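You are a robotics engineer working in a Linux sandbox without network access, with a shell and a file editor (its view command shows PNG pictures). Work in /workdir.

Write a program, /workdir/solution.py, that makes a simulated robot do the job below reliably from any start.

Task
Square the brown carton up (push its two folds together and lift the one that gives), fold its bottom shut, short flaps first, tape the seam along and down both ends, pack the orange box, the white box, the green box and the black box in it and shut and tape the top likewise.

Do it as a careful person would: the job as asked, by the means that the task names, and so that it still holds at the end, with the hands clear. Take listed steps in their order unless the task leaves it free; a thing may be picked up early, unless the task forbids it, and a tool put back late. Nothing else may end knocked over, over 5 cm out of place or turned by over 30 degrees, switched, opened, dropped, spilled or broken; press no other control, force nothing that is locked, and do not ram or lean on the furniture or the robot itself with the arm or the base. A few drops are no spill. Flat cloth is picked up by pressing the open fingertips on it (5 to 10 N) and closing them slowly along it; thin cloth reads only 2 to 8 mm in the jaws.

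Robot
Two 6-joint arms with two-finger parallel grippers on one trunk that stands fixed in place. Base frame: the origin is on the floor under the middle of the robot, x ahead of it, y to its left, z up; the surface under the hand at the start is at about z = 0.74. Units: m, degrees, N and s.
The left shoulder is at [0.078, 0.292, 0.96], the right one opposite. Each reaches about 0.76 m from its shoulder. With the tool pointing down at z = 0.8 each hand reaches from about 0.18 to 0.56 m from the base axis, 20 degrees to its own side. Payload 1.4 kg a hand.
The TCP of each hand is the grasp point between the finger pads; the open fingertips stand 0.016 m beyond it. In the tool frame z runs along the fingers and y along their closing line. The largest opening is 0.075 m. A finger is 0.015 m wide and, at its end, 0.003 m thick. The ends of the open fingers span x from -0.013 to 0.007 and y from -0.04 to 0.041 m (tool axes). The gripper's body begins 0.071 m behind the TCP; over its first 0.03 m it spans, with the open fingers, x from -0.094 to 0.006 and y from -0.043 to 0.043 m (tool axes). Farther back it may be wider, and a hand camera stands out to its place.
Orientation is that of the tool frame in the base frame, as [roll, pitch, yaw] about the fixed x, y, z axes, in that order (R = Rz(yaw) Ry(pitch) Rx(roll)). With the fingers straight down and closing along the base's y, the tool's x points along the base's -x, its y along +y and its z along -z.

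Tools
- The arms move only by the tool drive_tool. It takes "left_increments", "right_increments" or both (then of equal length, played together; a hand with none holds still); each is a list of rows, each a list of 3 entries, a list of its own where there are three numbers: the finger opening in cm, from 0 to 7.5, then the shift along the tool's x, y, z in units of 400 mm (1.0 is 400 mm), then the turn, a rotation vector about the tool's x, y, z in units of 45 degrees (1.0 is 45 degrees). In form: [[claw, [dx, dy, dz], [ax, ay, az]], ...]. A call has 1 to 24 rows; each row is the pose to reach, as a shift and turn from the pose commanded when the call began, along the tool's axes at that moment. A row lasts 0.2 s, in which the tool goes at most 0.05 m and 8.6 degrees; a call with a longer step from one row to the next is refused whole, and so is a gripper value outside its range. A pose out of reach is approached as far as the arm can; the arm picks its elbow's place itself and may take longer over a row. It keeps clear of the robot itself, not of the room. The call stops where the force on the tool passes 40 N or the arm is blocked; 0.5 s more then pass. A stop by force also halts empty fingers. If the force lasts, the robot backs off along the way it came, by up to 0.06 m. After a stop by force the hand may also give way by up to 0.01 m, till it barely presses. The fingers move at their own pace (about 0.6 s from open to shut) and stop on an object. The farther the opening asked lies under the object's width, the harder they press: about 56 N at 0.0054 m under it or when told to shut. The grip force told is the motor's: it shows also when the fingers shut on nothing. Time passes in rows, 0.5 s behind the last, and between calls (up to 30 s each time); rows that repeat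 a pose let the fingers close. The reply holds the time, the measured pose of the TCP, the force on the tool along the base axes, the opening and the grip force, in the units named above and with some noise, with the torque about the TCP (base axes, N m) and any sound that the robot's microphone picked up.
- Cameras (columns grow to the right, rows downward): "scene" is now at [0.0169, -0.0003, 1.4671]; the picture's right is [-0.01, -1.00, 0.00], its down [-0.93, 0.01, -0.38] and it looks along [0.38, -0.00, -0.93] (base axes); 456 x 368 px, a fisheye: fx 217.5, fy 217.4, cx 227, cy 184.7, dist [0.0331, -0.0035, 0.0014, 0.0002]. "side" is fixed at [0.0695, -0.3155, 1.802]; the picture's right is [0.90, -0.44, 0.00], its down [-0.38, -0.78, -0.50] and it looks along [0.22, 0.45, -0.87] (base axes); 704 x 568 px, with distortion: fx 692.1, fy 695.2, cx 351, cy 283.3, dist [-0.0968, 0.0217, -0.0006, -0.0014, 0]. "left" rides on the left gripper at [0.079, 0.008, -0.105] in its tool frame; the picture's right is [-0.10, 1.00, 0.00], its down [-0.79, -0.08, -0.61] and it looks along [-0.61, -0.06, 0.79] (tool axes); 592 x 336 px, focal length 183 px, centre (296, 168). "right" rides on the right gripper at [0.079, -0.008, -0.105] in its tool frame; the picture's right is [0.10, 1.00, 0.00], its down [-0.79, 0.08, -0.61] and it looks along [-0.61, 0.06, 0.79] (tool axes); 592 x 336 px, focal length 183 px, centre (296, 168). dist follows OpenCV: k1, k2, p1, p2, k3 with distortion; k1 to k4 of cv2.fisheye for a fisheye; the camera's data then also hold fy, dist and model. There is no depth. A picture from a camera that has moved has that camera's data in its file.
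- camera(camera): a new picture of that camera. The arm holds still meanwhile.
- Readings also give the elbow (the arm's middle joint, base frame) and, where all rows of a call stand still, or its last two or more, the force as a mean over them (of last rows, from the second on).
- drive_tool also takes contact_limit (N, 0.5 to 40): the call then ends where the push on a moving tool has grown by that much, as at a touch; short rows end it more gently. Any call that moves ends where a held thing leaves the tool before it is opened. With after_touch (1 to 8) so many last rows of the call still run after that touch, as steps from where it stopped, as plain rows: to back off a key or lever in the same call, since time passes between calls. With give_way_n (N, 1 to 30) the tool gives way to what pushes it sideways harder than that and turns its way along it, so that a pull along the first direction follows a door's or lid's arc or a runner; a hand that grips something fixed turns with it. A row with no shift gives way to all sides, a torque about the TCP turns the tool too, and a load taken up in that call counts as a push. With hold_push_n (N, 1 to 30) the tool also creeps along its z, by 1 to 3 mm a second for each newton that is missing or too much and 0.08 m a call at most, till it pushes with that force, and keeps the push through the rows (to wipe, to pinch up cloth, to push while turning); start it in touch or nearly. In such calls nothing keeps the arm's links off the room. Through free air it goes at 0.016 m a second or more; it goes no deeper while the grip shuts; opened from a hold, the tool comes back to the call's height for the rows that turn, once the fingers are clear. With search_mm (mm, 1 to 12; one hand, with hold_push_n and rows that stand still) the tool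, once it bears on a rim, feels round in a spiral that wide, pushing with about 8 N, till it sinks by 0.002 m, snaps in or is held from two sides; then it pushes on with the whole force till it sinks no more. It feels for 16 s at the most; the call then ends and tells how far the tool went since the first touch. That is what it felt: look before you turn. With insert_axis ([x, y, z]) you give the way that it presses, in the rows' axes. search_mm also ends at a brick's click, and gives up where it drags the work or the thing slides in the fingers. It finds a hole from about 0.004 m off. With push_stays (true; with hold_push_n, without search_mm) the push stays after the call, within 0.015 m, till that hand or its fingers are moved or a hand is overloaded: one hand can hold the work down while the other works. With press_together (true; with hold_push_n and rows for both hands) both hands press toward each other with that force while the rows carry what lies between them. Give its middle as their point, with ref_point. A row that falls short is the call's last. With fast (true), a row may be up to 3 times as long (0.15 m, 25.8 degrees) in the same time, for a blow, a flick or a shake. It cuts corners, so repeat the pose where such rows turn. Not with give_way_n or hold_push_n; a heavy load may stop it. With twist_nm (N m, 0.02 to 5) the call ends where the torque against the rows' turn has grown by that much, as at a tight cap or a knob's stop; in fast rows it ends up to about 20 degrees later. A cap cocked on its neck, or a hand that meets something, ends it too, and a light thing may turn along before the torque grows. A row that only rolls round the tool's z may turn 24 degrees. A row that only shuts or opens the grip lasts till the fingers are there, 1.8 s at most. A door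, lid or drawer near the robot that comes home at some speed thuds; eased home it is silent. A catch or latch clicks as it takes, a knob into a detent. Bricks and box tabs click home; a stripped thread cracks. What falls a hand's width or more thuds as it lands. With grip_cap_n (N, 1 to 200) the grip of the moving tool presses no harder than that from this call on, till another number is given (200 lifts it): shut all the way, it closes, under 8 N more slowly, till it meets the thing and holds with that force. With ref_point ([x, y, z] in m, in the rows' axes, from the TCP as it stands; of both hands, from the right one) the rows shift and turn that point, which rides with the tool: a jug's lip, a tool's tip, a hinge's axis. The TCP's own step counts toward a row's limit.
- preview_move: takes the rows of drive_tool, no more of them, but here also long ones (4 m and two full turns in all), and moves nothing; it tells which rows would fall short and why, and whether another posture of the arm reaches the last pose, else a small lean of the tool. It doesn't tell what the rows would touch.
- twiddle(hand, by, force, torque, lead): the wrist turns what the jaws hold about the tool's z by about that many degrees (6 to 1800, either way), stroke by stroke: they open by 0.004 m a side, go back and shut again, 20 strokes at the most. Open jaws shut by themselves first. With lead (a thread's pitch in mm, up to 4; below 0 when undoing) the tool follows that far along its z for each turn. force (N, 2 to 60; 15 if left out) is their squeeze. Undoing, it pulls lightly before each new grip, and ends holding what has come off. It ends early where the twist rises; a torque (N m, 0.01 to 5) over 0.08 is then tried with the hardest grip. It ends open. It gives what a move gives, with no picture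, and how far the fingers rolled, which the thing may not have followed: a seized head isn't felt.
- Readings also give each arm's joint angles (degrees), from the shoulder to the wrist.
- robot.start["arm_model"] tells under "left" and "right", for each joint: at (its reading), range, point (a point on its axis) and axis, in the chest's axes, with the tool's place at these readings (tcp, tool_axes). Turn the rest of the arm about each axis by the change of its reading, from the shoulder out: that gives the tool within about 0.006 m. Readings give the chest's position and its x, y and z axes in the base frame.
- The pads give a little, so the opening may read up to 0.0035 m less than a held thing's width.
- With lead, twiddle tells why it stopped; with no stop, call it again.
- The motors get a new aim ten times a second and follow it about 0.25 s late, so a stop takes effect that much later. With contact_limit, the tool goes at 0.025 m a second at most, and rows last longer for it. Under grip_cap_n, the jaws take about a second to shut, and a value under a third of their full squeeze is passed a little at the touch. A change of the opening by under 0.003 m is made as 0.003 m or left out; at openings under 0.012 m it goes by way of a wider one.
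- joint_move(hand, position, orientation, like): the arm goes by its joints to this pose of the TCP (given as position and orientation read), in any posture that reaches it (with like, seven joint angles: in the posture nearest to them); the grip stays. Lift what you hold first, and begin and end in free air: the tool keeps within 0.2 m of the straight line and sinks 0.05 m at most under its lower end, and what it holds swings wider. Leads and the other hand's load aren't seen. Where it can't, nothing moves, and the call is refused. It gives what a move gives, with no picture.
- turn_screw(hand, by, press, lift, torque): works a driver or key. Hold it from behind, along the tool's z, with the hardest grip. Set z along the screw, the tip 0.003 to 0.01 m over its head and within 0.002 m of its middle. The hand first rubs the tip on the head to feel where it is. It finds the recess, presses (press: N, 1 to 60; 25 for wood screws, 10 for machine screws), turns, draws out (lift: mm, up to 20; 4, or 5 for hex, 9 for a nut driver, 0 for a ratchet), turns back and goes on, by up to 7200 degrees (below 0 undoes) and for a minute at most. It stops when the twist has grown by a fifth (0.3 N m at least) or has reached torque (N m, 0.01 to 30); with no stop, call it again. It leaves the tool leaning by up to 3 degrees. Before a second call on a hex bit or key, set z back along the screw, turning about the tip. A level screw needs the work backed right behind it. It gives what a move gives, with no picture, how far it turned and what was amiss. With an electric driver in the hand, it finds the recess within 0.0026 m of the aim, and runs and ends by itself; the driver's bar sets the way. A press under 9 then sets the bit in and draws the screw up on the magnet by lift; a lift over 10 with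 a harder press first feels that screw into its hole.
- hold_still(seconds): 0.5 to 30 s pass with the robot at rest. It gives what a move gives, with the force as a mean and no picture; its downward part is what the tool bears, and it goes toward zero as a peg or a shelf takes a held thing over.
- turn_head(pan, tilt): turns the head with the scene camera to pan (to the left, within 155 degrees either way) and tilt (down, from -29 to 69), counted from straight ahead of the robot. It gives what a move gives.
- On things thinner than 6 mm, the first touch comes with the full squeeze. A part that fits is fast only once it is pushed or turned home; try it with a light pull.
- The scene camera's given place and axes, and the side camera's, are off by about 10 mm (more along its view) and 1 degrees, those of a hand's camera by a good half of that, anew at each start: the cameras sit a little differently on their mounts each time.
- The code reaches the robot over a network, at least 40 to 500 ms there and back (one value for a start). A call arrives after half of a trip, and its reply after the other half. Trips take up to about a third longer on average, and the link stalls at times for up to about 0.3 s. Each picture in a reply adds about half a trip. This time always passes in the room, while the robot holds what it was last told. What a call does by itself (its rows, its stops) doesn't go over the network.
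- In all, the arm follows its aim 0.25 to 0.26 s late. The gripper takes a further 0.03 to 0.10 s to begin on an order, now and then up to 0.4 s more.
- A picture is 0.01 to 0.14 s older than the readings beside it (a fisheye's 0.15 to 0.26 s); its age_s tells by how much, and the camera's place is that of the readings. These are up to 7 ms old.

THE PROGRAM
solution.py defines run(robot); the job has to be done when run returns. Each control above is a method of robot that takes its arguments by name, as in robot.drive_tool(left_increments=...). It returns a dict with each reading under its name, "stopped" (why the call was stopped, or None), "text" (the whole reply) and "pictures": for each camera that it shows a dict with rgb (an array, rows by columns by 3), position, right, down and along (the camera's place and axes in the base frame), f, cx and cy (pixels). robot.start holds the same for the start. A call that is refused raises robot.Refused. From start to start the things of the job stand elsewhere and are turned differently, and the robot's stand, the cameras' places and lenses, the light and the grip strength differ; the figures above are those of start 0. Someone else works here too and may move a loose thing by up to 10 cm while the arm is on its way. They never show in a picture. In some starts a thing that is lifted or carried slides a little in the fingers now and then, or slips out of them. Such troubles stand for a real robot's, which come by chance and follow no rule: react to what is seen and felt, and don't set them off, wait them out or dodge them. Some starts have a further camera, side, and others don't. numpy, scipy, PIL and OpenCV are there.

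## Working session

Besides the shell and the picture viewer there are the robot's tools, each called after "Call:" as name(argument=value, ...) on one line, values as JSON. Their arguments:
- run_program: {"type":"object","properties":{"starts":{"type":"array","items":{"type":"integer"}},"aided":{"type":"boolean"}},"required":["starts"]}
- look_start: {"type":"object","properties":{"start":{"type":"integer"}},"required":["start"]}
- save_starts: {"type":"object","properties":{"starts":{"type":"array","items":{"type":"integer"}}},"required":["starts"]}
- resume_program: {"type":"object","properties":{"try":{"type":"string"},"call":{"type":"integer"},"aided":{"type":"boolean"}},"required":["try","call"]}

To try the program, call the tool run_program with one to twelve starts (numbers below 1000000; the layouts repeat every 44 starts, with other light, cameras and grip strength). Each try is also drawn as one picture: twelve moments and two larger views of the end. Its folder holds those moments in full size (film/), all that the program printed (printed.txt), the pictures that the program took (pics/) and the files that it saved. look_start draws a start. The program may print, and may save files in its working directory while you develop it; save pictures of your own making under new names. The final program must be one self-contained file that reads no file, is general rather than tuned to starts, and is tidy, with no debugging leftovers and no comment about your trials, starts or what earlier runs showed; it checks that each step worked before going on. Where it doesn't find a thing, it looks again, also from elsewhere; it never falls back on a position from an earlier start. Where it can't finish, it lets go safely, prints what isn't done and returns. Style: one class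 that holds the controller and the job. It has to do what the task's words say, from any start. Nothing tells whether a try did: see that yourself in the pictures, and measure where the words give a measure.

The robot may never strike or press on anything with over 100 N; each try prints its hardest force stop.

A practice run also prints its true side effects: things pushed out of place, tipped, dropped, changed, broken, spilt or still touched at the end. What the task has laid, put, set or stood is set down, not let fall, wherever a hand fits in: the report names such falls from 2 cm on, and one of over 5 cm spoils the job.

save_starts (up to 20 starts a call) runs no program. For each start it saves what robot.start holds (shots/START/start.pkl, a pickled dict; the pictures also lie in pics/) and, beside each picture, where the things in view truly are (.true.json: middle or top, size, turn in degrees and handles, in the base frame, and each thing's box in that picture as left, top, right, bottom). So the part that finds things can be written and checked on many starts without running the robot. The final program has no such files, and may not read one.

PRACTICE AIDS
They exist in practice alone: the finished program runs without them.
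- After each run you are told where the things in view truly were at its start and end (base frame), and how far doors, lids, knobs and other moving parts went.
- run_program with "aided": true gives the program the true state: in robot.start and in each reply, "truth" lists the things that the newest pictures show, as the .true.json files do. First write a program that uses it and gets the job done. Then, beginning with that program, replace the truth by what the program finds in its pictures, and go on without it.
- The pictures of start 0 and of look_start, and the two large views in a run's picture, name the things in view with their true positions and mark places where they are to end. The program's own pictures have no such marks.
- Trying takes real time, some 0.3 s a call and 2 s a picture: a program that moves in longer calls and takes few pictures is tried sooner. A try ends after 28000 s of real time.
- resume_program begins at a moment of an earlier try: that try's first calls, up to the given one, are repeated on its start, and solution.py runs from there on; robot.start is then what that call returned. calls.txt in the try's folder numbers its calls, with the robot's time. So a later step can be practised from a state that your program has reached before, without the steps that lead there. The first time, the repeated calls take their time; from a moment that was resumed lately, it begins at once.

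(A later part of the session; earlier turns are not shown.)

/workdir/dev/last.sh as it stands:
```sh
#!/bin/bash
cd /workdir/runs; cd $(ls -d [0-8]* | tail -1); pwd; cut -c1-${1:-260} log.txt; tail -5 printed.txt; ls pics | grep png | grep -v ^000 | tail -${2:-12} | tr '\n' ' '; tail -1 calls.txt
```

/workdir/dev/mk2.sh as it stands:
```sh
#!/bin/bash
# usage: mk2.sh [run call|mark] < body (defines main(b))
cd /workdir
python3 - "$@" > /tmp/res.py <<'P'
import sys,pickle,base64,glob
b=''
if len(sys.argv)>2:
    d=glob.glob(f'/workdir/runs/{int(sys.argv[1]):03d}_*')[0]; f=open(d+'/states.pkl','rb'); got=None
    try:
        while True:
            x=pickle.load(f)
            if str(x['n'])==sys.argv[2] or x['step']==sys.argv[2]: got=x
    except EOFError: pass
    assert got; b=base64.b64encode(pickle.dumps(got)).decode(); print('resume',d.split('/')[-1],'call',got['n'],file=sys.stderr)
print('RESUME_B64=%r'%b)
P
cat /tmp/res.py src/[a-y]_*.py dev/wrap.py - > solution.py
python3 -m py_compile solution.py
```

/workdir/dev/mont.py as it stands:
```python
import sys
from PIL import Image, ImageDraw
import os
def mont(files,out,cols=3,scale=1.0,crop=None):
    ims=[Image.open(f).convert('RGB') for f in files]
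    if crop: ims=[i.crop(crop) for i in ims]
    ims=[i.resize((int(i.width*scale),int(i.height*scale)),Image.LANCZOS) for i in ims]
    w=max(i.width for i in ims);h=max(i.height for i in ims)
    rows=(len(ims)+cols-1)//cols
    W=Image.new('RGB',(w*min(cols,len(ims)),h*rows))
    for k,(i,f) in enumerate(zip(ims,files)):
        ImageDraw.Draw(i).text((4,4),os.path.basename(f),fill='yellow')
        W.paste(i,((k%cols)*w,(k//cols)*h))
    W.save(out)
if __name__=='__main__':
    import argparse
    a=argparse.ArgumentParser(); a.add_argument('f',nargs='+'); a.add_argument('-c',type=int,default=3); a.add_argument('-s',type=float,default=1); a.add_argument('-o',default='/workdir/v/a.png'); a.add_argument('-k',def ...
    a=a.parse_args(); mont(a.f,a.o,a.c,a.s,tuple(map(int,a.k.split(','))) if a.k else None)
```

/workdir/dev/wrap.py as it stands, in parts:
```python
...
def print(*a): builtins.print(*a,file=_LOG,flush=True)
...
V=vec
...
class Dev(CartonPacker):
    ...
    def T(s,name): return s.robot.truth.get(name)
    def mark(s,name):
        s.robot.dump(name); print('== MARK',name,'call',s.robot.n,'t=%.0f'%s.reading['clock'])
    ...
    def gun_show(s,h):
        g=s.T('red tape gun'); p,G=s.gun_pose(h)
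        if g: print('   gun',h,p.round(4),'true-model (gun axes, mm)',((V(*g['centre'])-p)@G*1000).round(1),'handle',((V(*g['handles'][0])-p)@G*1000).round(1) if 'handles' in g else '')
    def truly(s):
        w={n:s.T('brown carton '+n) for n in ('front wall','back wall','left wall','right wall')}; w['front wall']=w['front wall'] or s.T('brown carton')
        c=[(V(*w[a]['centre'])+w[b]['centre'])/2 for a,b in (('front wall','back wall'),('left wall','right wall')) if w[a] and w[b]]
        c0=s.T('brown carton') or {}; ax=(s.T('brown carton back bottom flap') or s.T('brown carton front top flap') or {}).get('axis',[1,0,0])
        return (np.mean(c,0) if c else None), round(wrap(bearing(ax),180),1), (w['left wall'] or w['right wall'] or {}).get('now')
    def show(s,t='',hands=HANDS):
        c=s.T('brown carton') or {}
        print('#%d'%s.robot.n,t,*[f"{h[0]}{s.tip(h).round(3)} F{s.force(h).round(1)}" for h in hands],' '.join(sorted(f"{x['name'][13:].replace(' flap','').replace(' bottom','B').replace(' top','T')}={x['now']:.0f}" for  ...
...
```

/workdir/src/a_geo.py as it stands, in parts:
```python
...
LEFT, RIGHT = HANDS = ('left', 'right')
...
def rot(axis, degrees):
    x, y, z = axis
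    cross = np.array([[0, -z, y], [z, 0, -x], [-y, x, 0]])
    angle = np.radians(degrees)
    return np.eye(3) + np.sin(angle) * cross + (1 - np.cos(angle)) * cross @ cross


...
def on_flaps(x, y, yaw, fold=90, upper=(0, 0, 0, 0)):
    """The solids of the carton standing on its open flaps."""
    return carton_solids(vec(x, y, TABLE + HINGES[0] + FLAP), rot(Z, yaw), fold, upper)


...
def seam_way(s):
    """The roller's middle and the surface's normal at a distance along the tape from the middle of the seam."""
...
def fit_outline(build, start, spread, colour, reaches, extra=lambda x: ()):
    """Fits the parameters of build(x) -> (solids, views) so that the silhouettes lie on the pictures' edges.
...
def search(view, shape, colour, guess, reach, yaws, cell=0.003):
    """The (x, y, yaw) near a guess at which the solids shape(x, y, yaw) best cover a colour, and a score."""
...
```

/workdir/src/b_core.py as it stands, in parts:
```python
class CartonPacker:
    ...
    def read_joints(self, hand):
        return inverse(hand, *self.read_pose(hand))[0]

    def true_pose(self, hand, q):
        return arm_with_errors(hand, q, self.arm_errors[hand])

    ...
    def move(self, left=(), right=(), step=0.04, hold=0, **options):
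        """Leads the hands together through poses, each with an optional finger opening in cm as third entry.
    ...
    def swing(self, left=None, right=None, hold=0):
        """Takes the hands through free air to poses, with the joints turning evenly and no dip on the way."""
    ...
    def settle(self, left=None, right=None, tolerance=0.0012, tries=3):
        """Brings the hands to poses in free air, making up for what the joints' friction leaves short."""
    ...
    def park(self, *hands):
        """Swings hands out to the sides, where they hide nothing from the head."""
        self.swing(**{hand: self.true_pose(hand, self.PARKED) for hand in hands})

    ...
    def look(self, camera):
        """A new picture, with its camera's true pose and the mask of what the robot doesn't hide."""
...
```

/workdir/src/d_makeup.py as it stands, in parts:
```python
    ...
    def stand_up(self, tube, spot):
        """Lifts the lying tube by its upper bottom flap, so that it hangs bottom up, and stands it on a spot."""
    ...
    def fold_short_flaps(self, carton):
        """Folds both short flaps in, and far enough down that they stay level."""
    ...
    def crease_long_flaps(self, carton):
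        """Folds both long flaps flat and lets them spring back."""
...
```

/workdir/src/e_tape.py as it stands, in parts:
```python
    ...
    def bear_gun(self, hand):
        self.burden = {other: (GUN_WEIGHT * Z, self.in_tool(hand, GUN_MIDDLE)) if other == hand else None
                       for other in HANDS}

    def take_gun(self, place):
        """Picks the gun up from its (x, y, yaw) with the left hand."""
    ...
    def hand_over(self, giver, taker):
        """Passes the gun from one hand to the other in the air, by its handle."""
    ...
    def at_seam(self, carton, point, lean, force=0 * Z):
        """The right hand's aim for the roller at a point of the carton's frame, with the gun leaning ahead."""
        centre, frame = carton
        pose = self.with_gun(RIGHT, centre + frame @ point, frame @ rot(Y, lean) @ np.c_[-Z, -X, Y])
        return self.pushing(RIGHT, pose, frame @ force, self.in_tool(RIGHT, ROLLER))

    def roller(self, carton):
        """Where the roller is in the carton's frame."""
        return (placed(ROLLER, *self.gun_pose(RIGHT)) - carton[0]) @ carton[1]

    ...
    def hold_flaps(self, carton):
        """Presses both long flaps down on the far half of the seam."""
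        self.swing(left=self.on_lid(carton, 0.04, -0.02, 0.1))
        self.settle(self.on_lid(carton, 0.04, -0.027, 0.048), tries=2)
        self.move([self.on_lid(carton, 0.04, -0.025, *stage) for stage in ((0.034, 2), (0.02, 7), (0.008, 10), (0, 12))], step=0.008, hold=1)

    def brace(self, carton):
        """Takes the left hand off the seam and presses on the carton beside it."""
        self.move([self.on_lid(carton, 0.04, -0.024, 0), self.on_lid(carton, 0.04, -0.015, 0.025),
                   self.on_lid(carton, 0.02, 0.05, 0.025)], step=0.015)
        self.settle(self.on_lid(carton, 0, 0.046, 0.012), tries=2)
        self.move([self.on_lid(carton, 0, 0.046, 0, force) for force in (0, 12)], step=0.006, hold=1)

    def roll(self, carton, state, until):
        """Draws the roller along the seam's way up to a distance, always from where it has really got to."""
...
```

```bash
cd /workdir && dev/mk2.sh 44 squared <<'E' && python3 dev/dry.py 44 58
def fit(b,p,up,n=''):
    v=b.look('scene')
    p,c=fit_outline(lambda x:(on_flaps(*x[:4],(x[4],up[1],x[5],up[3])),[v]),(*p[:4],up[0],up[2]),(0.02,0.02,5,5,5,5),'brown',(6,3,2)); print(n,p,c,b.truly())
    b.carton=(V(p[0],p[1],0.851),rot(Z,p[2])); return p
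def main(b):
    b.stand_up((0.3717,0.0736,-1.2,91),V(0.39,0,-26)); b.park(*HANDS)
    v=b.look('scene'); g,sc=search(v,on_flaps,'brown',(0.39,0),0.08,range(-47,-4,3))
    p=fit(b,(*g,90),(0,0,0,0),'stood'); b.mark('stood')
    b.fold_short_flaps(b.carton); b.park(*HANDS)
    p=fit(b,p,(0,98,0,98),'short'); b.mark('short')
    b.crease_long_flaps(b.carton); b.park(*HANDS)
    p=fit(b,p,(52,98,52,98),'long'); b.show(); b.mark('creased')
    g=b.T('red tape gun'); b.gun_place=V(*g['centre'][:2],g['yaw'])
    b.take_gun(b.gun_place); b.look('side'); b.gun_show(LEFT); b.mark('gun')
    b.hand_over(LEFT,RIGHT); b.look('side'); b.gun_show(RIGHT); b.mark('handed')
    b.swing(left=b.true_pose(LEFT,b.PARKED),right=b.at_seam(b.carton,V(-0.13,-0.1,0.13),15),hold=2); b.look('side'); b.look('scene'); b.look(RIGHT); b.gun_show(RIGHT); b.mark('upright')
E
```

```text
== MARK stood call 75 t=28
== MARK short call 87 t=50
!! joint limit left -11.6 [  8.  34.  66. 100.  22. -86.]
!! joint limit left -5.2 [  9.  34.  73.  93.  22. -84.]
== MARK creased call 98 t=72
== MARK gun call 104 t=80
== MARK handed call 120 t=96
== MARK upright call 124 t=100 dry okresume 044_start26 call 58
```

Call:
resume_program(try="044", call=58, aided=true)

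```text
refused: try: one of 036_start26, 037_start26, 038_start26, 039_start26, 040_start26, 041_start26, 042_start26, 043_start26, 044_start26, 045_start26, 046_start26, 047_start26
```

```bash
cd /workdir && dev/last.sh 210 20
```

```text
/workdir/runs/047_start26
[0.281, 0.194, 1.097] [25.7, 58.7, 0.0, 53.8, 57.4, 29.1, 7.4] [ 0.4381 -0.0291  0.8703]
10 -0.15 [0.302 0.097 1.092] right hand would fall short: row 1 (row 1: the arm would meet the other arm; short by 0.044 m and 2.0 degrees; no clear posture reaches the last pose from here)
10 -0.135 [0.313 0.087 1.092] right hand would fall short: row 1 (row 1: the arm would meet the other arm; short by 0.04 m and 2.0 degrees; no clear posture reaches the last pose from here)
10 -0.12 [0.324 0.076 1.092] right hand would fall short: row 1 (row 1: the arm would meet the other arm; short by 0.03 m and 1.0 degrees; no clear posture reaches the last pose from here)
10 -0.11 [0.331 0.069 1.092] right hand would fall short: row 1 (row 1: the arm would meet the other arm; short by 0.02 m and 1.0 degrees; no clear posture reaches the last pose from here)
10 -0.09 [0.346 0.056 1.092] every row is in reach
18 -0.15 [0.327 0.074 1.088] right hand would fall short: row 1 (row 1: the arm would meet the other arm; short by 0.029 m and 0.0 degrees; no clear posture reaches the last pose from here)
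18 -0.135 [0.337 0.064 1.088] every row is in reach
18 -0.12 [0.348 0.053 1.088] every row is in reach
18 -0.11 [0.356 0.046 1.088] every row is in reach
18 -0.09 [0.37  0.033 1.088] every row is in reach
26 -0.15 [0.35  0.052 1.08 ] every row is in reach
26 -0.135 [0.361 0.041 1.08 ] every row is in reach
26 -0.12 [0.372 0.031 1.08 ] every row is in reach
26 -0.11 [0.379 0.024 1.08 ] every row is in reach
26 -0.09 [0.394 0.01  1.08 ] every row is in reach
143 296.5 s preview_movels: cannot access 'pics': No such file or directory
```

Call:
resume_program(try="044_start26", call=58, aided=true)

```text
start 26: the program ran to its end; ended at 284 s after 68 calls; force stops 0; side effects: ct gun is still touched; picture: runs/048_start26/film.png
truly, at the start (base frame, m): orange box middle [0.62, -0.148, 0.757], turned 109.0 degrees; brown carton inside top [0.333, 0.078, 0.808], turned -89.0 degrees; white box middle [0.574, 0.067, 0.757], turned -93.0 degrees; green box middle [0.615, 0.157, 0.757], turned -96.0 degrees; black box middle [0.54, 0.18, 0.757], turned -93.0 degrees; brown carton back bottom flap middle [0.295, -0.052, 0.75], turned to 0.0 degrees (shut 90.0, open 0.0); brown carton back wall middle [0.374, -0.051, 0.75], turned to 178.0 degrees (shut 90.0, open 0.0); brown carton front bottom flap middle [0.294, 0.078, 0.742], turned to 0.0 degrees (shut 90.0, open 0.0); brown carton left bottom flap middle [0.298, 0.108, 0.748], turned to 0.0 degrees (shut 90.0, open 0.0); red tape gun middle [0.409, 0.329, 0.769], turned 10.0 degrees; brown carton back top flap middle [0.453, -0.051, 0.75], turned to 0.0 degrees (shut 90.0, open 0.0); brown carton left wall middle [0.373, 0.109, 0.748], turned to 2.0 degrees (shut 90.0, open 0.0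); brown carton left top flap middle [0.447, 0.109, 0.748], turned to 0.0 degrees (shut 90.0, open 0.0); brown carton front top flap middle [0.452, 0.079, 0.742], turned to 0.0 degrees (shut 90.0, open 0.0); white guide roller middle [0.405, 0.485, 0.762], turned -90.0 degrees; roll hub middle [0.29, 0.505, 0.756], turned -90.0 degrees
truly, at the end (base frame, m): brown carton middle [0.369, -0.063, 0.851], turned -23.0 degrees; orange box middle [0.62, -0.148, 0.757], turned 109.0 degrees; brown carton inside top [0.395, -0.002, 0.891], turned -23.0 degrees; white box middle [0.574, 0.067, 0.757], turned -93.0 degrees; green box middle [0.615, 0.157, 0.757], turned -96.0 degrees; black box middle [0.54, 0.18, 0.757], turned -93.0 degrees; red tape gun middle [0.222, -0.036, 1.129], turned 150.0 degrees; roll hub middle [0.29, 0.505, 0.756], turned -90.0 degrees; brown carton front bottom flap middle [0.379, -0.038, 0.917], turned to 53.2 degrees (shut 90.0, open 0.0); clamp disc middle [0.3, 0.645, 0.747], turned -90.0 degrees; brown carton back bottom flap middle [0.41, 0.036, 0.917], turned to 53.3 degrees (shut 90.0, open 0.0); white guide roller middle [0.405, 0.485, 0.762], turned -90.0 degrees; brown carton left bottom flap middle [0.336, 0.024, 0.887], turned to 101.6 degrees (shut 90.0, open 0.0); brown carton left wall middle [0.306, 0.037, 0.851], turned to 90.2 degrees (shut 90.0, open 0.0); brown carton right bottom flap middle [0.454, -0.027, 0.887], turned to 100.7 degrees (shut 90.0, open 0.0); guard film roll middle [0.29, 0.785, 0.755], turned -90.0 degrees
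truly, parts that move: brown carton back bottom flap turns from 90 (shut) to 0 (open) degrees: 0 at the start, -22.5 to 91.1 on the way, 53.3 at the end; brown carton back wall turns from 90 (shut) to 0 (open) degrees: 178 at the start, 45 to 178 on the way, 89.8 at the end; brown carton front bottom flap turns from 90 (shut) to 0 (open) degrees: 0 at the start, -1.3 to 91.1 on the way, 53.2 at the end; brown carton left bottom flap turns from 90 (shut) to 0 (open) degrees: 0 at the start, 0 to 167.6 on the way, 101.6 at the end; brown carton back top flap turns from 90 (shut) to 0 (open) degrees: 0 at the start, -1.4 to 1.3 on the way, -0.3 at the end; brown carton left wall turns from 90 (shut) to 0 (open) degrees: 2 at the start, 2 to 135 on the way, 90.2 at the end; brown carton left top flap turns from 90 (shut) to 0 (open) degrees: 0 at the start, 0 to 4.9 on the way, 1.1 at the end; brown carton front top flap turns from 90 (shut) to 0 (open) degrees: 0 at the start, 0 to 5.4 on the way, 2.1 at the end
```

```bash
cd /workdir && dev/last.sh 210 20
```

```text
/workdir/runs/048_start26
#61 grasped l[0.312 0.077 0.908] F[ 0.9 -0.5 -0.6] r[ 0.176 -0.522  0.995] F[ 0.6 -1.2  0.4] backB=-22 frontT=5   
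0.0054
#62 hanging l[0.433 0.052 0.962] F[-1.9  1.6 -1.4] r[ 0.176 -0.522  0.995] F[-0.4 -0.1  0.3] backB=-8   
lowered True
#66 down l[0.436 0.052 0.937] F[-0.7  1.2 10.4] r[ 0.176 -0.522  0.995] F[ 0.4 -0.7  0.2] backB=-7   
stood [  0.3967  -0.0042 -27.1625  85.6933  -0.2089  -5.3733] [[91 81]] (None, np.float64(0.0), None)
== MARK stood call 71 t=170
#78 (30, 2.5) l[0.323 0.028 0.936] F[-4.   2.9  2.9] r[ 0.459 -0.058  0.937] F[ 6.3 -2.6  3.4] backB=-7 leftB=25 right wall=86 rightB=21 [0.363, -0.063, 0.851] -27.0 90
#79 (90, 2.5) l[0.346 0.016 0.894] F[-2.8  1.5  5.5] r[ 0.436 -0.044  0.897] F[-0.9 -2.1  2.9] backB=-8 leftB=95 right wall=87 rightB=90 [0.362, -0.061, 0.851] -27.0 90
#80 (135, 3) l[0.34  0.015 0.86 ] F[0.6 0.2 0.8] r[ 0.44  -0.052  0.857] F[2.3 2.1 2.2] backB=-8 leftB=135 right wall=87 rightB=139 [0.362, -0.062, 0.851] -27.0 90
#81 (165, 4) l[0.319 0.028 0.846] F[ 1.9 -0.4 -0.8] r[ 0.459 -0.063  0.844] F[-0.5  2.4  1.5] backB=-8 leftB=167 right wall=87 rightB=166 [0.363, -0.062, 0.852] -27.0 90
short [  0.3962   0.0019 -23.4472  88.7977  -0.6672  -7.2996] [[96 80]] (None, np.float64(0.0), None)
== MARK short call 86 t=211
#91 (20, 6) l[0.416 0.051 0.943] F[4.8 5.9 2.1] r[ 0.375 -0.046  0.947] F[-3.9 -4.7  2.3] backB=17 frontB=22 leftB=102 rightB=101 [0.369, -0.062, 0.851] -23.0 90
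#92 (45, 5) l[0.408 0.035 0.934] F[1.5 4.4 3. ] r[ 0.383 -0.029  0.937] F[-3.1 -5.   3.6] backB=43 frontB=44 leftB=102 rightB=101 [0.369, -0.062, 0.851] -23.0 90
#93 (92, 6) l[0.403 0.02  0.899] F[-0.4  1.7  8. ] r[ 0.389 -0.017  0.898] F[-1.2 -0.5  3.4] backB=91 frontB=91 frontT=3 leftB=102 rightB=101 [0.368, -0.064, 0.851] -23.0 90
long [  0.3957  -0.0003 -23.3944  89.2593  53.7889  53.3867] [[84 80]] (None, np.float64(0.0), None)
#98  l[0.173 0.532 0.999] F[0.9 1.1 1.2] r[ 0.179 -0.524  0.996] F[ 0.2  0.9 -2.2]  [0.369, -0.063, 0.851] -23.0 90
== MARK creased call 98 t=244
gun width 0.0217
   gun left [0.4191 0.3317 0.9737] true-model (gun axes, mm) [-5.5 -0.7 -3.5] handle [-98.4 -18.8  -0.7]
== MARK gun call 105 t=255
gun width 0.0217
   gun left [0.423  0.0209 1.0935] true-model (gun axes, mm) [ 5.4  0.1 -0.1] handle [-87.2 -18.6  -1.6]
   gun right [0.4232 0.022  1.0947] true-model (gun axes, mm) [ 6.2  1.  -1.2] handle [-86.4 -18.   -2.3]
   gun right [0.4232 0.0219 1.0979] true-model (gun axes, mm) [ 7.4  4.1 -1.3] handle [-85.8 -15.6  -2. ]
== MARK handed call 122 t=278
   gun right [ 0.2271 -0.0361  1.1355] true-model (gun axes, mm) [ 7.3  3.1 -2. ] handle [-86.4 -15.   -3.4]
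== MARK upright call 126 t=283
077_scene.png 092_scene.png 093_scene.png 111_scene.png 125_scene.png 132_side.png 139_side.png 140_scene.png 141_right.png 145_side.png 150_side.png 153_side.png 154_scene.png 155_right.png 126 283.6 s camera
```

```bash
cd /workdir && dev/mk2.sh 48 upright <<'E' && python3 dev/dry.py 48 126
def main(b):
    c=b.carton; g,R=b.gun_hold[RIGHT]; b.gun_hold[RIGHT]=(g-V(0.007,0.003,-0.002),R); b.bear_gun(RIGHT)
    b.hold_flaps(c); b.show('hold'); b.look('side'); b.look('scene'); b.gun_show(RIGHT); print(b.read_joints(LEFT)); b.mark('held')
    p,n=seam_way(-0.165)
    b.move(right=[b.at_seam(c,V(-0.15,-0.05,0.06),15),b.at_seam(c,p+0.025*n,15)]); b.settle(right=b.at_seam(c,p+0.012*n,15)); print(b.roller(c)); b.look('side'); b.look(RIGHT); b.look('scene'); b.mark('before')
    for f in (1.5,4):
        b.move(right=b.at_seam(c,p,15,-f*n),step=0.006,hold=2); print(b.roller(c))
    b.st=dict(error=((b.roller(c)-p)@n)*n,goal=None,drag=2.0,side=0.0); b.look('side'); b.mark('touch'); assert abs(b.st['error'][0])<0.012
    b.roll(c,b.st,-0.05); b.look('side'); b.show(); b.mark('started')
    b.brace(c); b.look('side'); b.show('brace'); b.mark('braced')
    b.roll(c,b.st,0.08); b.look('side'); b.show(); b.gun_show(RIGHT); b.mark('far')
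    b.roll(c,b.st,0.16); b.look('side'); b.show(); b.gun_show(RIGHT); b.mark('down')
E
```

```text
== MARK held call 131 t=8
== MARK before call 138 t=12
== MARK touch call 141 t=16 Traceback (most recent call last):
  File "<string>", line 980, in run
  File "<string>", line 991, in main
AssertionError

resume 048_start26 call 126
```

Call:
resume_program(try="048_start26", call=126, aided=true)

```text
start 26: the program ran to its end; ended at 385 s after 73 calls; force stops 0; side effects: ct carton back bottom is still touched; ct gun is still touched; picture: runs/049_start26/film.png
truly, at the start (base frame, m): orange box middle [0.62, -0.148, 0.757], turned 109.0 degrees; brown carton inside top [0.333, 0.078, 0.808], turned -89.0 degrees; white box middle [0.574, 0.067, 0.757], turned -93.0 degrees; green box middle [0.615, 0.157, 0.757], turned -96.0 degrees; black box middle [0.54, 0.18, 0.757], turned -93.0 degrees; brown carton back bottom flap middle [0.295, -0.052, 0.75], turned to 0.0 degrees (shut 90.0, open 0.0); brown carton back wall middle [0.374, -0.051, 0.75], turned to 178.0 degrees (shut 90.0, open 0.0); brown carton front bottom flap middle [0.294, 0.078, 0.742], turned to 0.0 degrees (shut 90.0, open 0.0); brown carton left bottom flap middle [0.298, 0.108, 0.748], turned to 0.0 degrees (shut 90.0, open 0.0); red tape gun middle [0.409, 0.329, 0.769], turned 10.0 degrees; brown carton back top flap middle [0.453, -0.051, 0.75], turned to 0.0 degrees (shut 90.0, open 0.0); brown carton left wall middle [0.373, 0.109, 0.748], turned to 2.0 degrees (shut 90.0, open 0.0); brown carton left top flap middle [0.447, 0.109, 0.748], turned to 0.0 degrees (shut 90.0, open 0.0); brown carton front top flap middle [0.452, 0.079, 0.742],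 turned to 0.0 degrees (shut 90.0, open 0.0); white guide roller middle [0.405, 0.485, 0.762], turned -90.0 degrees; roll hub middle [0.29, 0.505, 0.756], turned -90.0 degrees
truly, at the end (base frame, m): brown carton middle [0.371, -0.057, 0.851], turned -21.0 degrees; orange box middle [0.62, -0.148, 0.757], turned 109.0 degrees; brown carton inside top [0.395, 0.005, 0.891], turned -21.0 degrees; white box middle [0.574, 0.067, 0.757], turned -93.0 degrees; green box middle [0.615, 0.157, 0.757], turned -96.0 degrees; black box middle [0.54, 0.18, 0.757], turned -93.0 degrees; brown carton back bottom flap middle [0.412, 0.035, 0.897], turned to 90.7 degrees (shut 90.0, open 0.0); brown carton back wall middle [0.424, 0.066, 0.851], turned to 92.3 degrees (shut 90.0, open 0.0); brown carton left bottom flap middle [0.337, 0.027, 0.887], turned to 101.4 degrees (shut 90.0, open 0.0); brown carton right bottom flap middle [0.458, -0.018, 0.887], turned to 100.6 degrees (shut 90.0, open 0.0); brown carton front bottom flap middle [0.381, -0.033, 0.917], turned to 52.0 degrees (shut 90.0, open 0.0); brown carton left wall middle [0.308, 0.04, 0.851], turned to 87.7 degrees (shut 90.0, open 0.0); red tape gun middle [0.555, -0.064, 1.038], turned 149.0 degrees; brown carton right wall middle [0.488, -0.031, 0.851], turned to 87.7 degrees (shut 90.0, open 0.0); brown carton left top flap middle [0.308, 0.039, 0.776], turned to 1.0 degrees (shut 90.0, open 0.0); brown carton front top flap middle [0.371, -0.056, 0.773], turned to 1.5 degrees (shut 90.0, open 0.0)
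truly, parts that move: brown carton back bottom flap turns from 90 (shut) to 0 (open) degrees: 0 at the start, -22.5 to 91.1 on the way, 90.7 at the end; brown carton back wall turns from 90 (shut) to 0 (open) degrees: 178 at the start, 86 to 178 on the way, 92.3 at the end; brown carton front bottom flap turns from 90 (shut) to 0 (open) degrees: 0 at the start, -1.3 to 91.2 on the way, 52 at the end; brown carton left bottom flap turns from 90 (shut) to 0 (open) degrees: 0 at the start, 0 to 167.6 on the way, 101.4 at the end; brown carton back top flap turns from 90 (shut) to 0 (open) degrees: 0 at the start, -1.4 to 3.5 on the way, 3.5 at the end; brown carton left wall turns from 90 (shut) to 0 (open) degrees: 2 at the start, 2 to 94 on the way, 87.7 at the end; brown carton left top flap turns from 90 (shut) to 0 (open) degrees: 0 at the start, 0 to 1.2 on the way, 1 at the end; brown carton front top flap turns from 90 (shut) to 0 (open) degrees: 0 at the start, 0 to 2.7 on the way, 1.5 at the end
```

```bash
cd /workdir && dev/last.sh 200 20
```

```text
/workdir/runs/049_start26
#131 hold l[ 0.421 -0.037  0.898] F[ 0.1 -0.5 13.3] r[ 0.269 -0.036  1.224] F[-0.2  0.8 -4.6] backB=81 backT=4 frontB=91 leftB=102 right wall=90 rightB=101   
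   gun right [ 0.2221 -0.0363  1.1297] true-model (gun axes, mm) [-0.3  0.3  0.3] handle [-94.  -17.7  -0.9]
[25.6449 44.9366 75.5467 37.9372 36.5529 12.4812]
== MARK held call 133 t=295
[-0.1242  0.0017  0.0031]
== MARK before call 141 t=303
[-0.1087  0.0022  0.0038]
#143 heard rip
[-0.1065  0.0038  0.0051]
== MARK touch call 144 t=308
#144 s -0.1610 off -0.0000 y 0.0038 drag 2.0 side 0.0 r[0.334 0.045 1.099] F[-6.1 -0.2 -5.6] backB=81 frontB=91 leftB=102 rightB=101 [0.37, -0.059, 0.851] -23.0 90
#145 heard rip
#145 s -0.1250 off -0.0018 y 0.0165 drag 2.0 side -0.2 r[0.337 0.046 1.135] F[-4.3  3.6 -6.7] backB=81 frontB=91 leftB=102 rightB=101 [0.37, -0.059, 0.851] -23.0 90
#146 s -0.1040 off 0.0004 y 0.0143 drag 1.2 side -1.0 r[0.337 0.045 1.154] F[-2.4  0.9 -5.6] backB=81 frontB=91 leftB=102 rightB=101 [0.37, -0.059, 0.851] -23.0 90
#147 s -0.1115 off -0.0033 y -0.0084 drag 0.5 side -1.7 r[0.344 0.038 1.145] F[-3.  -1.6 -4. ] backB=81 frontB=91 leftB=102 rightB=101 [0.37, -0.059, 0.851] -23.0 90
#148 s -0.1090 off -0.0044 y -0.0057 drag 1.2 side -1.3 r[0.341 0.041 1.146] F[ 0.9  2.3 -1.3] backB=81 frontB=91 leftB=102 rightB=101 [0.37, -0.059, 0.851] -23.0 90
#149 s -0.1090 off -0.0045 y -0.0057 drag 1.4 side -1.0 r[0.342 0.041 1.146] F[-2.6  0.8 -4.9] backB=81 frontB=91 leftB=102 rightB=101 [0.37, -0.059, 0.851] -23.0 90
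#150 s -0.1075 off -0.0041 y -0.0061 drag 1.7 side -0.7 r[0.342 0.04  1.147] F[-4.9  0.1 -7. ] backB=81 frontB=91 leftB=102 rightB=101 [0.37, -0.059, 0.851] -23.0 90
#151 s -0.1070 off -0.0049 y -0.0066 drag 1.9 side -0.4 r[0.344 0.04  1.146] F[-4.8  0.9 -4. ] backB=81 frontB=91 leftB=102 rightB=101 [0.37, -0.059, 0.851] -23.0 90
#152 s -0.1065 off -0.0046 y -0.0064 drag 2.2 side -0.1 r[0.344 0.04  1.147] F[-3.9 -0.6 -5.6] backB=81 frontB=91 leftB=102 rightB=101 [0.37, -0.059, 0.851] -23.0 90
#153 s -0.1060 off -0.0048 y -0.0067 drag 2.4 side 0.2 r[0.345 0.039 1.147] F[-4.5 -0.3 -5.9] backB=81 frontB=91 leftB=102 rightB=101 [0.37, -0.059, 0.851] -23.0 90
#154 s -0.1065 off -0.0051 y -0.0064 drag 2.7 side 0.5 r[0.345 0.039 1.146] F[-3.1  0.6 -2.6] backB=81 frontB=91 leftB=102 rightB=101 [0.37, -0.059, 0.851] -23.0 90
#155 s -0.1050 off -0.0048 y -0.0062 drag 3.0 side 0.9 r[0.345 0.039 1.147] F[-4.3  0.6 -5.3] backB=81 frontB=91 leftB=102 rightB=101 [0.37, -0.059, 0.851] -23.0 90
#156 s -0.1050 off -0.0051 y -0.0060 drag 3.3 side 1.2 r[0.346 0.039 1.147] F[-5.6 -0.2 -4.1] backB=81 frontB=91 leftB=102 rightB=101 [0.37, -0.059, 0.851] -23.0 90
#157 s -0.1030 off -0.0050 y -0.0055 drag 3.6 side 1.5 r[0.347 0.039 1.147] F[-6.5  0.  -5.8] backB=81 frontB=91 leftB=102 rightB=101 [0.37, -0.059, 0.851] -23.0 90
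#158 s -0.1025 off -0.0037 y -0.0048 drag 3.8 side 1.8 r[0.349 0.038 1.148] F[-6.3  0.9 -3.8] backB=81 frontB=91 leftB=102 rightB=101 [0.37, -0.059, 0.851] -23.0 90
#159 s -0.1015 off -0.0036 y -0.0038 drag 4.0 side 2.0 r[0.349 0.039 1.149] F[-6.1  0.3 -5.4] backB=81 frontB=91 leftB=102 rightB=101 [0.37, -0.059, 0.851] -23.0 90
#160 s -0.0990 off 0.0015 y 0.0021 drag 4.3 side 2.2 r[0.351 0.038 1.154] F[-6.6  0.  -3.2] backB=81 frontB=91 leftB=102 rightB=101 [0.37, -0.059, 0.851] -23.0 90
#161 s -0.0965 off 0.0030 y 0.0033 drag 4.5 side 2.1 r[0.354 0.037 1.156] F[-7.1 -1.  -2.5] backB=81 frontB=91 leftB=102 rightB=101 [0.37, -0.059, 0.851] -23.0 90
#162 s -0.0305 off 0.0103 y 0.0155 drag 4.7 side 1.9 r[0.376 0.028 1.167] F[-1.7  0.2 -4.2] backB=81 frontB=91 leftB=102 rightB=101 [0.37, -0.059, 0.851] -23.0 90
#163  l[ 0.421 -0.038  0.899] F[ 0.  -0.6 13. ] r[0.376 0.028 1.167] F[-1.7  0.2 -4.2] backB=81 frontB=91 leftB=102 rightB=101 [0.37, -0.059, 0.851] -23.0 90
== MARK started call 163 t=331
#169 brace l[0.414 0.043 0.899] F[-1.5 -0.8 11.9] r[0.378 0.028 1.177] F[-0.4  0.2 -3.3] backB=91 frontB=67 leftB=102 right wall=88 rightB=101 [0.371, -0.057, 0.851] -21.0 90
== MARK braced call 169 t=341
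#169 s -0.0245 off 0.0204 y 0.0242 drag 4.7 side 1.9 r[0.378 0.028 1.177] F[-0.4  0.2 -3.3] backB=91 frontB=67 leftB=102 right wall=88 rightB=101 [0.371, -0.057, 0.851] -21.0 90
#170 heard snap
#170 s 0.0235 off 0.0049 y 0.0148 drag 1.4 side 0.7 r[ 0.477 -0.014  1.168] F[-1.5  2.1 -2.3] backB=91 frontB=68 frontT=2 leftB=102 right wall=88 rightB=101 [0.371, -0.058, 0.851] -21.0 90
#171 s 0.0570 off -0.0011 y 0.0076 drag 0.5 side -0.0 r[ 0.55  -0.046  1.15 ] F[-2.7  2.1 -2.7] backB=91 frontB=70 frontT=3 leftB=101 right wall=88 rightB=101 [0.371, -0.058, 0.851] -21.0 90
#172 s 0.0960 off -0.0115 y 0.0016 drag 0.5 side -0.4 r[ 0.601 -0.071  1.13 ] F[-4.5 -0.4 -5.7] backB=91 frontB=54 frontT=3 leftB=101 right wall=88 rightB=101 [0.371, -0.058, 0.851] -21.0 90
#173  l[0.414 0.043 0.899] F[-1.  -0.2 12.1] r[ 0.601 -0.071  1.13 ] F[-4.5 -0.4 -5.7] backB=91 frontB=54 frontT=3 leftB=101 rightB=101 [0.371, -0.058, 0.851] -21.0 90
   gun right [ 0.5248 -0.0582  1.059 ] true-model (gun axes, mm) [ 1.6 -2.9  9.7] handle [-92.3 -20.7   2.2]
== MARK far call 173 t=351
#173 s 0.0960 off -0.0115 y 0.0016 drag 0.5 side -0.4 r[ 0.601 -0.071  1.13 ] F[-4.5 -0.4 -5.7] backB=91 frontB=54 frontT=3 leftB=101 rightB=101 [0.371, -0.058, 0.851] -21.0 90
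#174 s 0.1150 off 0.0025 y 0.0004 drag 0.5 side -0.5 r[ 0.629 -0.083  1.125] F[-3.9 -0.4 -4.7] backB=91 frontB=54 frontT=3 leftB=101 rightB=101 [0.371, -0.058, 0.851] -21.0 90
#175 s 0.0915 off -0.0093 y -0.0087 drag 0.5 side -0.5 r[ 0.628 -0.083  1.109] F[ 0.8  0.6 -3.4] backB=91 frontB=53 frontT=3 leftB=101 rightB=101 [0.371, -0.058, 0.851] -21.0 90
#176 s 0.1200 off 0.0149 y 0.0066 drag 2.0 side -0.1 r[ 0.635 -0.084  1.124] F[ 5.4  1.4 -3.8] backB=91 frontB=53 frontT=3 leftB=101 rightB=101 [0.371, -0.058, 0.851] -21.0 90
#177 s 0.0940 off -0.0155 y -0.0071 drag 0.9 side -0.4 r[ 0.629 -0.083  1.104] F[ 1.2  0.3 -2.6] backB=91 frontB=52 frontT=3 leftB=101 rightB=101 [0.371, -0.058, 0.851] -21.0 90
#178 s 0.1220 off 0.0223 y 0.0066 drag 2.6 side -0.0 r[ 0.638 -0.086  1.124] F[ 4.1  0.8 -4.4] backB=91 frontB=52 frontT=3 leftB=101 rightB=101 [0.371, -0.058, 0.851] -21.0 90
#179 s 0.1245 off -0.0150 y -0.0060 drag 1.5 side -0.4 r[ 0.631 -0.083  1.101] F[-3.5 -1.4 -3.2] backB=91 frontB=52 frontT=2 leftB=101 rightB=101 [0.371, -0.058, 0.851] -21.0 90
#180 s 0.1250 off -0.0158 y -0.0056 drag 1.8 side -0.1 r[ 0.631 -0.084  1.099] F[ 2.4 -1.8  0.9] backB=91 frontB=52 frontT=2 leftB=101 rightB=101 [0.371, -0.058, 0.851] -21.0 90
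#181 s 0.1255 off -0.0156 y -0.0056 drag 2.3 side 0.2 r[ 0.631 -0.084  1.099] F[ 2.9 -1.7  2.1] backB=91 frontB=52 frontT=2 leftB=101 rightB=101 [0.371, -0.058, 0.851] -21.0 90
#182 s 0.1250 off -0.0161 y -0.0028 drag 2.8 side 0.5 r[ 0.633 -0.085  1.098] F[ 7.7 -1.5  4.1] backB=91 frontB=52 frontT=2 leftB=101 rightB=101 [0.371, -0.058, 0.851] -21.0 90
#183 s 0.1245 off -0.0160 y -0.0014 drag 3.3 side 0.6 r[ 0.633 -0.084  1.098] F[-0.8 -1.9  0.5] backB=91 frontB=52 frontT=2 leftB=101 rightB=101 [0.371, -0.058, 0.851] -21.0 90
#184 s 0.1255 off -0.0153 y -0.0015 drag 3.9 side 0.7 r[ 0.634 -0.084  1.098] F[-0.8 -2.5  0.1] backB=91 frontB=52 frontT=2 leftB=101 rightB=101 [0.371, -0.058, 0.851] -21.0 90
#185 s 0.1255 off -0.0157 y -0.0018 drag 4.4 side 0.8 r[ 0.633 -0.084  1.098] F[ 3.9 -2.2  5.6] backB=91 frontB=52 frontT=2 leftB=101 rightB=101 [0.371, -0.058, 0.851] -21.0 90
#186 s 0.1260 off -0.0152 y -0.0019 drag 4.9 side 0.9 r[ 0.633 -0.084  1.098] F[-0.3 -0.2  1.6] backB=91 frontB=52 frontT=2 leftB=101 rightB=101 [0.371, -0.058, 0.851] -21.0 90
#187 s 0.1260 off -0.0150 y -0.0019 drag 5.4 side 0.9 r[ 0.634 -0.084  1.097] F[ 0.9 -0.3  2.5] backB=91 frontB=52 frontT=2 leftB=101 rightB=101 [0.371, -0.058, 0.851] -21.0 90
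#188 s 0.1260 off -0.0155 y -0.0013 drag 6.0 side 1.0 r[ 0.634 -0.085  1.096] F[ 6.1 -1.8  5.8] backB=91 frontB=52 frontT=2 leftB=101 rightB=101 [0.371, -0.058, 0.851] -21.0 90
#189 s 0.1265 off -0.0153 y -0.0013 drag 6.0 side 1.1 r[ 0.634 -0.085  1.097] F[ 3.7 -2.4  4.4] backB=91 frontB=52 frontT=2 leftB=101 rightB=101 [0.371, -0.058, 0.851] -21.0 90
#190 s 0.1260 off -0.0157 y -0.0011 drag 6.0 side 1.2 r[ 0.634 -0.085  1.096] F[ 5.3 -1.6  5.2] backB=91 frontB=52 frontT=2 leftB=101 rightB=101 [0.371, -0.058, 0.851] -21.0 90
#191 s 0.1265 off -0.0151 y -0.0010 drag 6.0 side 1.2 r[ 0.634 -0.085  1.097] F[-0.9 -2.3  3.6] backB=91 frontB=52 leftB=101 rightB=101 [0.371, -0.058, 0.851] -21.0 90
#192 s 0.1265 off -0.0151 y -0.0010 drag 6.0 side 1.3 r[ 0.634 -0.085  1.097] F[-1.3 -2.   4.3] backB=91 frontB=52 leftB=101 rightB=101 [0.371, -0.058, 0.851] -21.0 90
#193 s 0.1265 off -0.0151 y -0.0010 drag 6.0 side 1.3 r[ 0.634 -0.085  1.097] F[-1.1 -2.6  4.4] backB=91 frontB=52 leftB=101 rightB=101 [0.371, -0.058, 0.851] -21.0 90
#194 s 0.1265 off -0.0150 y -0.0009 drag 6.0 side 1.4 r[ 0.634 -0.085  1.097] F[-1.2 -2.4  4.3] backB=91 frontB=52 leftB=101 rightB=101 [0.371, -0.057, 0.851] -21.0 90
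#195 s 0.1265 off -0.0150 y -0.0009 drag 6.0 side 1.4 r[ 0.634 -0.085  1.097] F[-0.5 -1.7  4.4] backB=91 frontB=52 leftB=101 rightB=101 [0.371, -0.057, 0.851] -21.0 90
#196 s 0.1265 off -0.0149 y -0.0002 drag 6.0 side 1.5 r[ 0.634 -0.085  1.097] F[ 6.2 -3.   7. ] backB=91 frontB=52 leftB=101 rightB=101 [0.371, -0.057, 0.851] -21.0 90
#197 s 0.1265 off -0.0152 y 0.0001 drag 6.0 side 1.5 r[ 0.634 -0.085  1.097] F[ 5.8 -2.   5.4] backB=91 frontB=52 leftB=101 rightB=101 [0.371, -0.057, 0.851] -21.0 90
#199  l[0.414 0.043 0.899] F[-2.2  0.2 12. ] r[ 0.634 -0.085  1.097] F[ 5.4 -2.4  6.1] backB=91 frontB=52 leftB=101 right wall=88 rightB=101 [0.371, -0.057, 0.851] -21.0 90
   gun right [ 0.5472 -0.0689  1.0405] true-model (gun axes, mm) [-2.  -5.4  7.6] handle [-95.4 -22.5  -0.8]
== MARK down call 199 t=385
158_right.png 165_side.png 166_scene.png 172_side.png 173_right.png 174_scene.png 177_side.png 197_side.png 204_side.png 208_side.png 236_side.png 199 385.1 s camera
```

```bash
cd /workdir/runs/049_start26/pics && python3 /workdir/dev/mont.py 165_side.png 177_side.png 197_side.png 204_side.png 208_side.png 236_side.png -c 3 -s 1.5 -k 270,130,600,420
```

```text
(no output)
```

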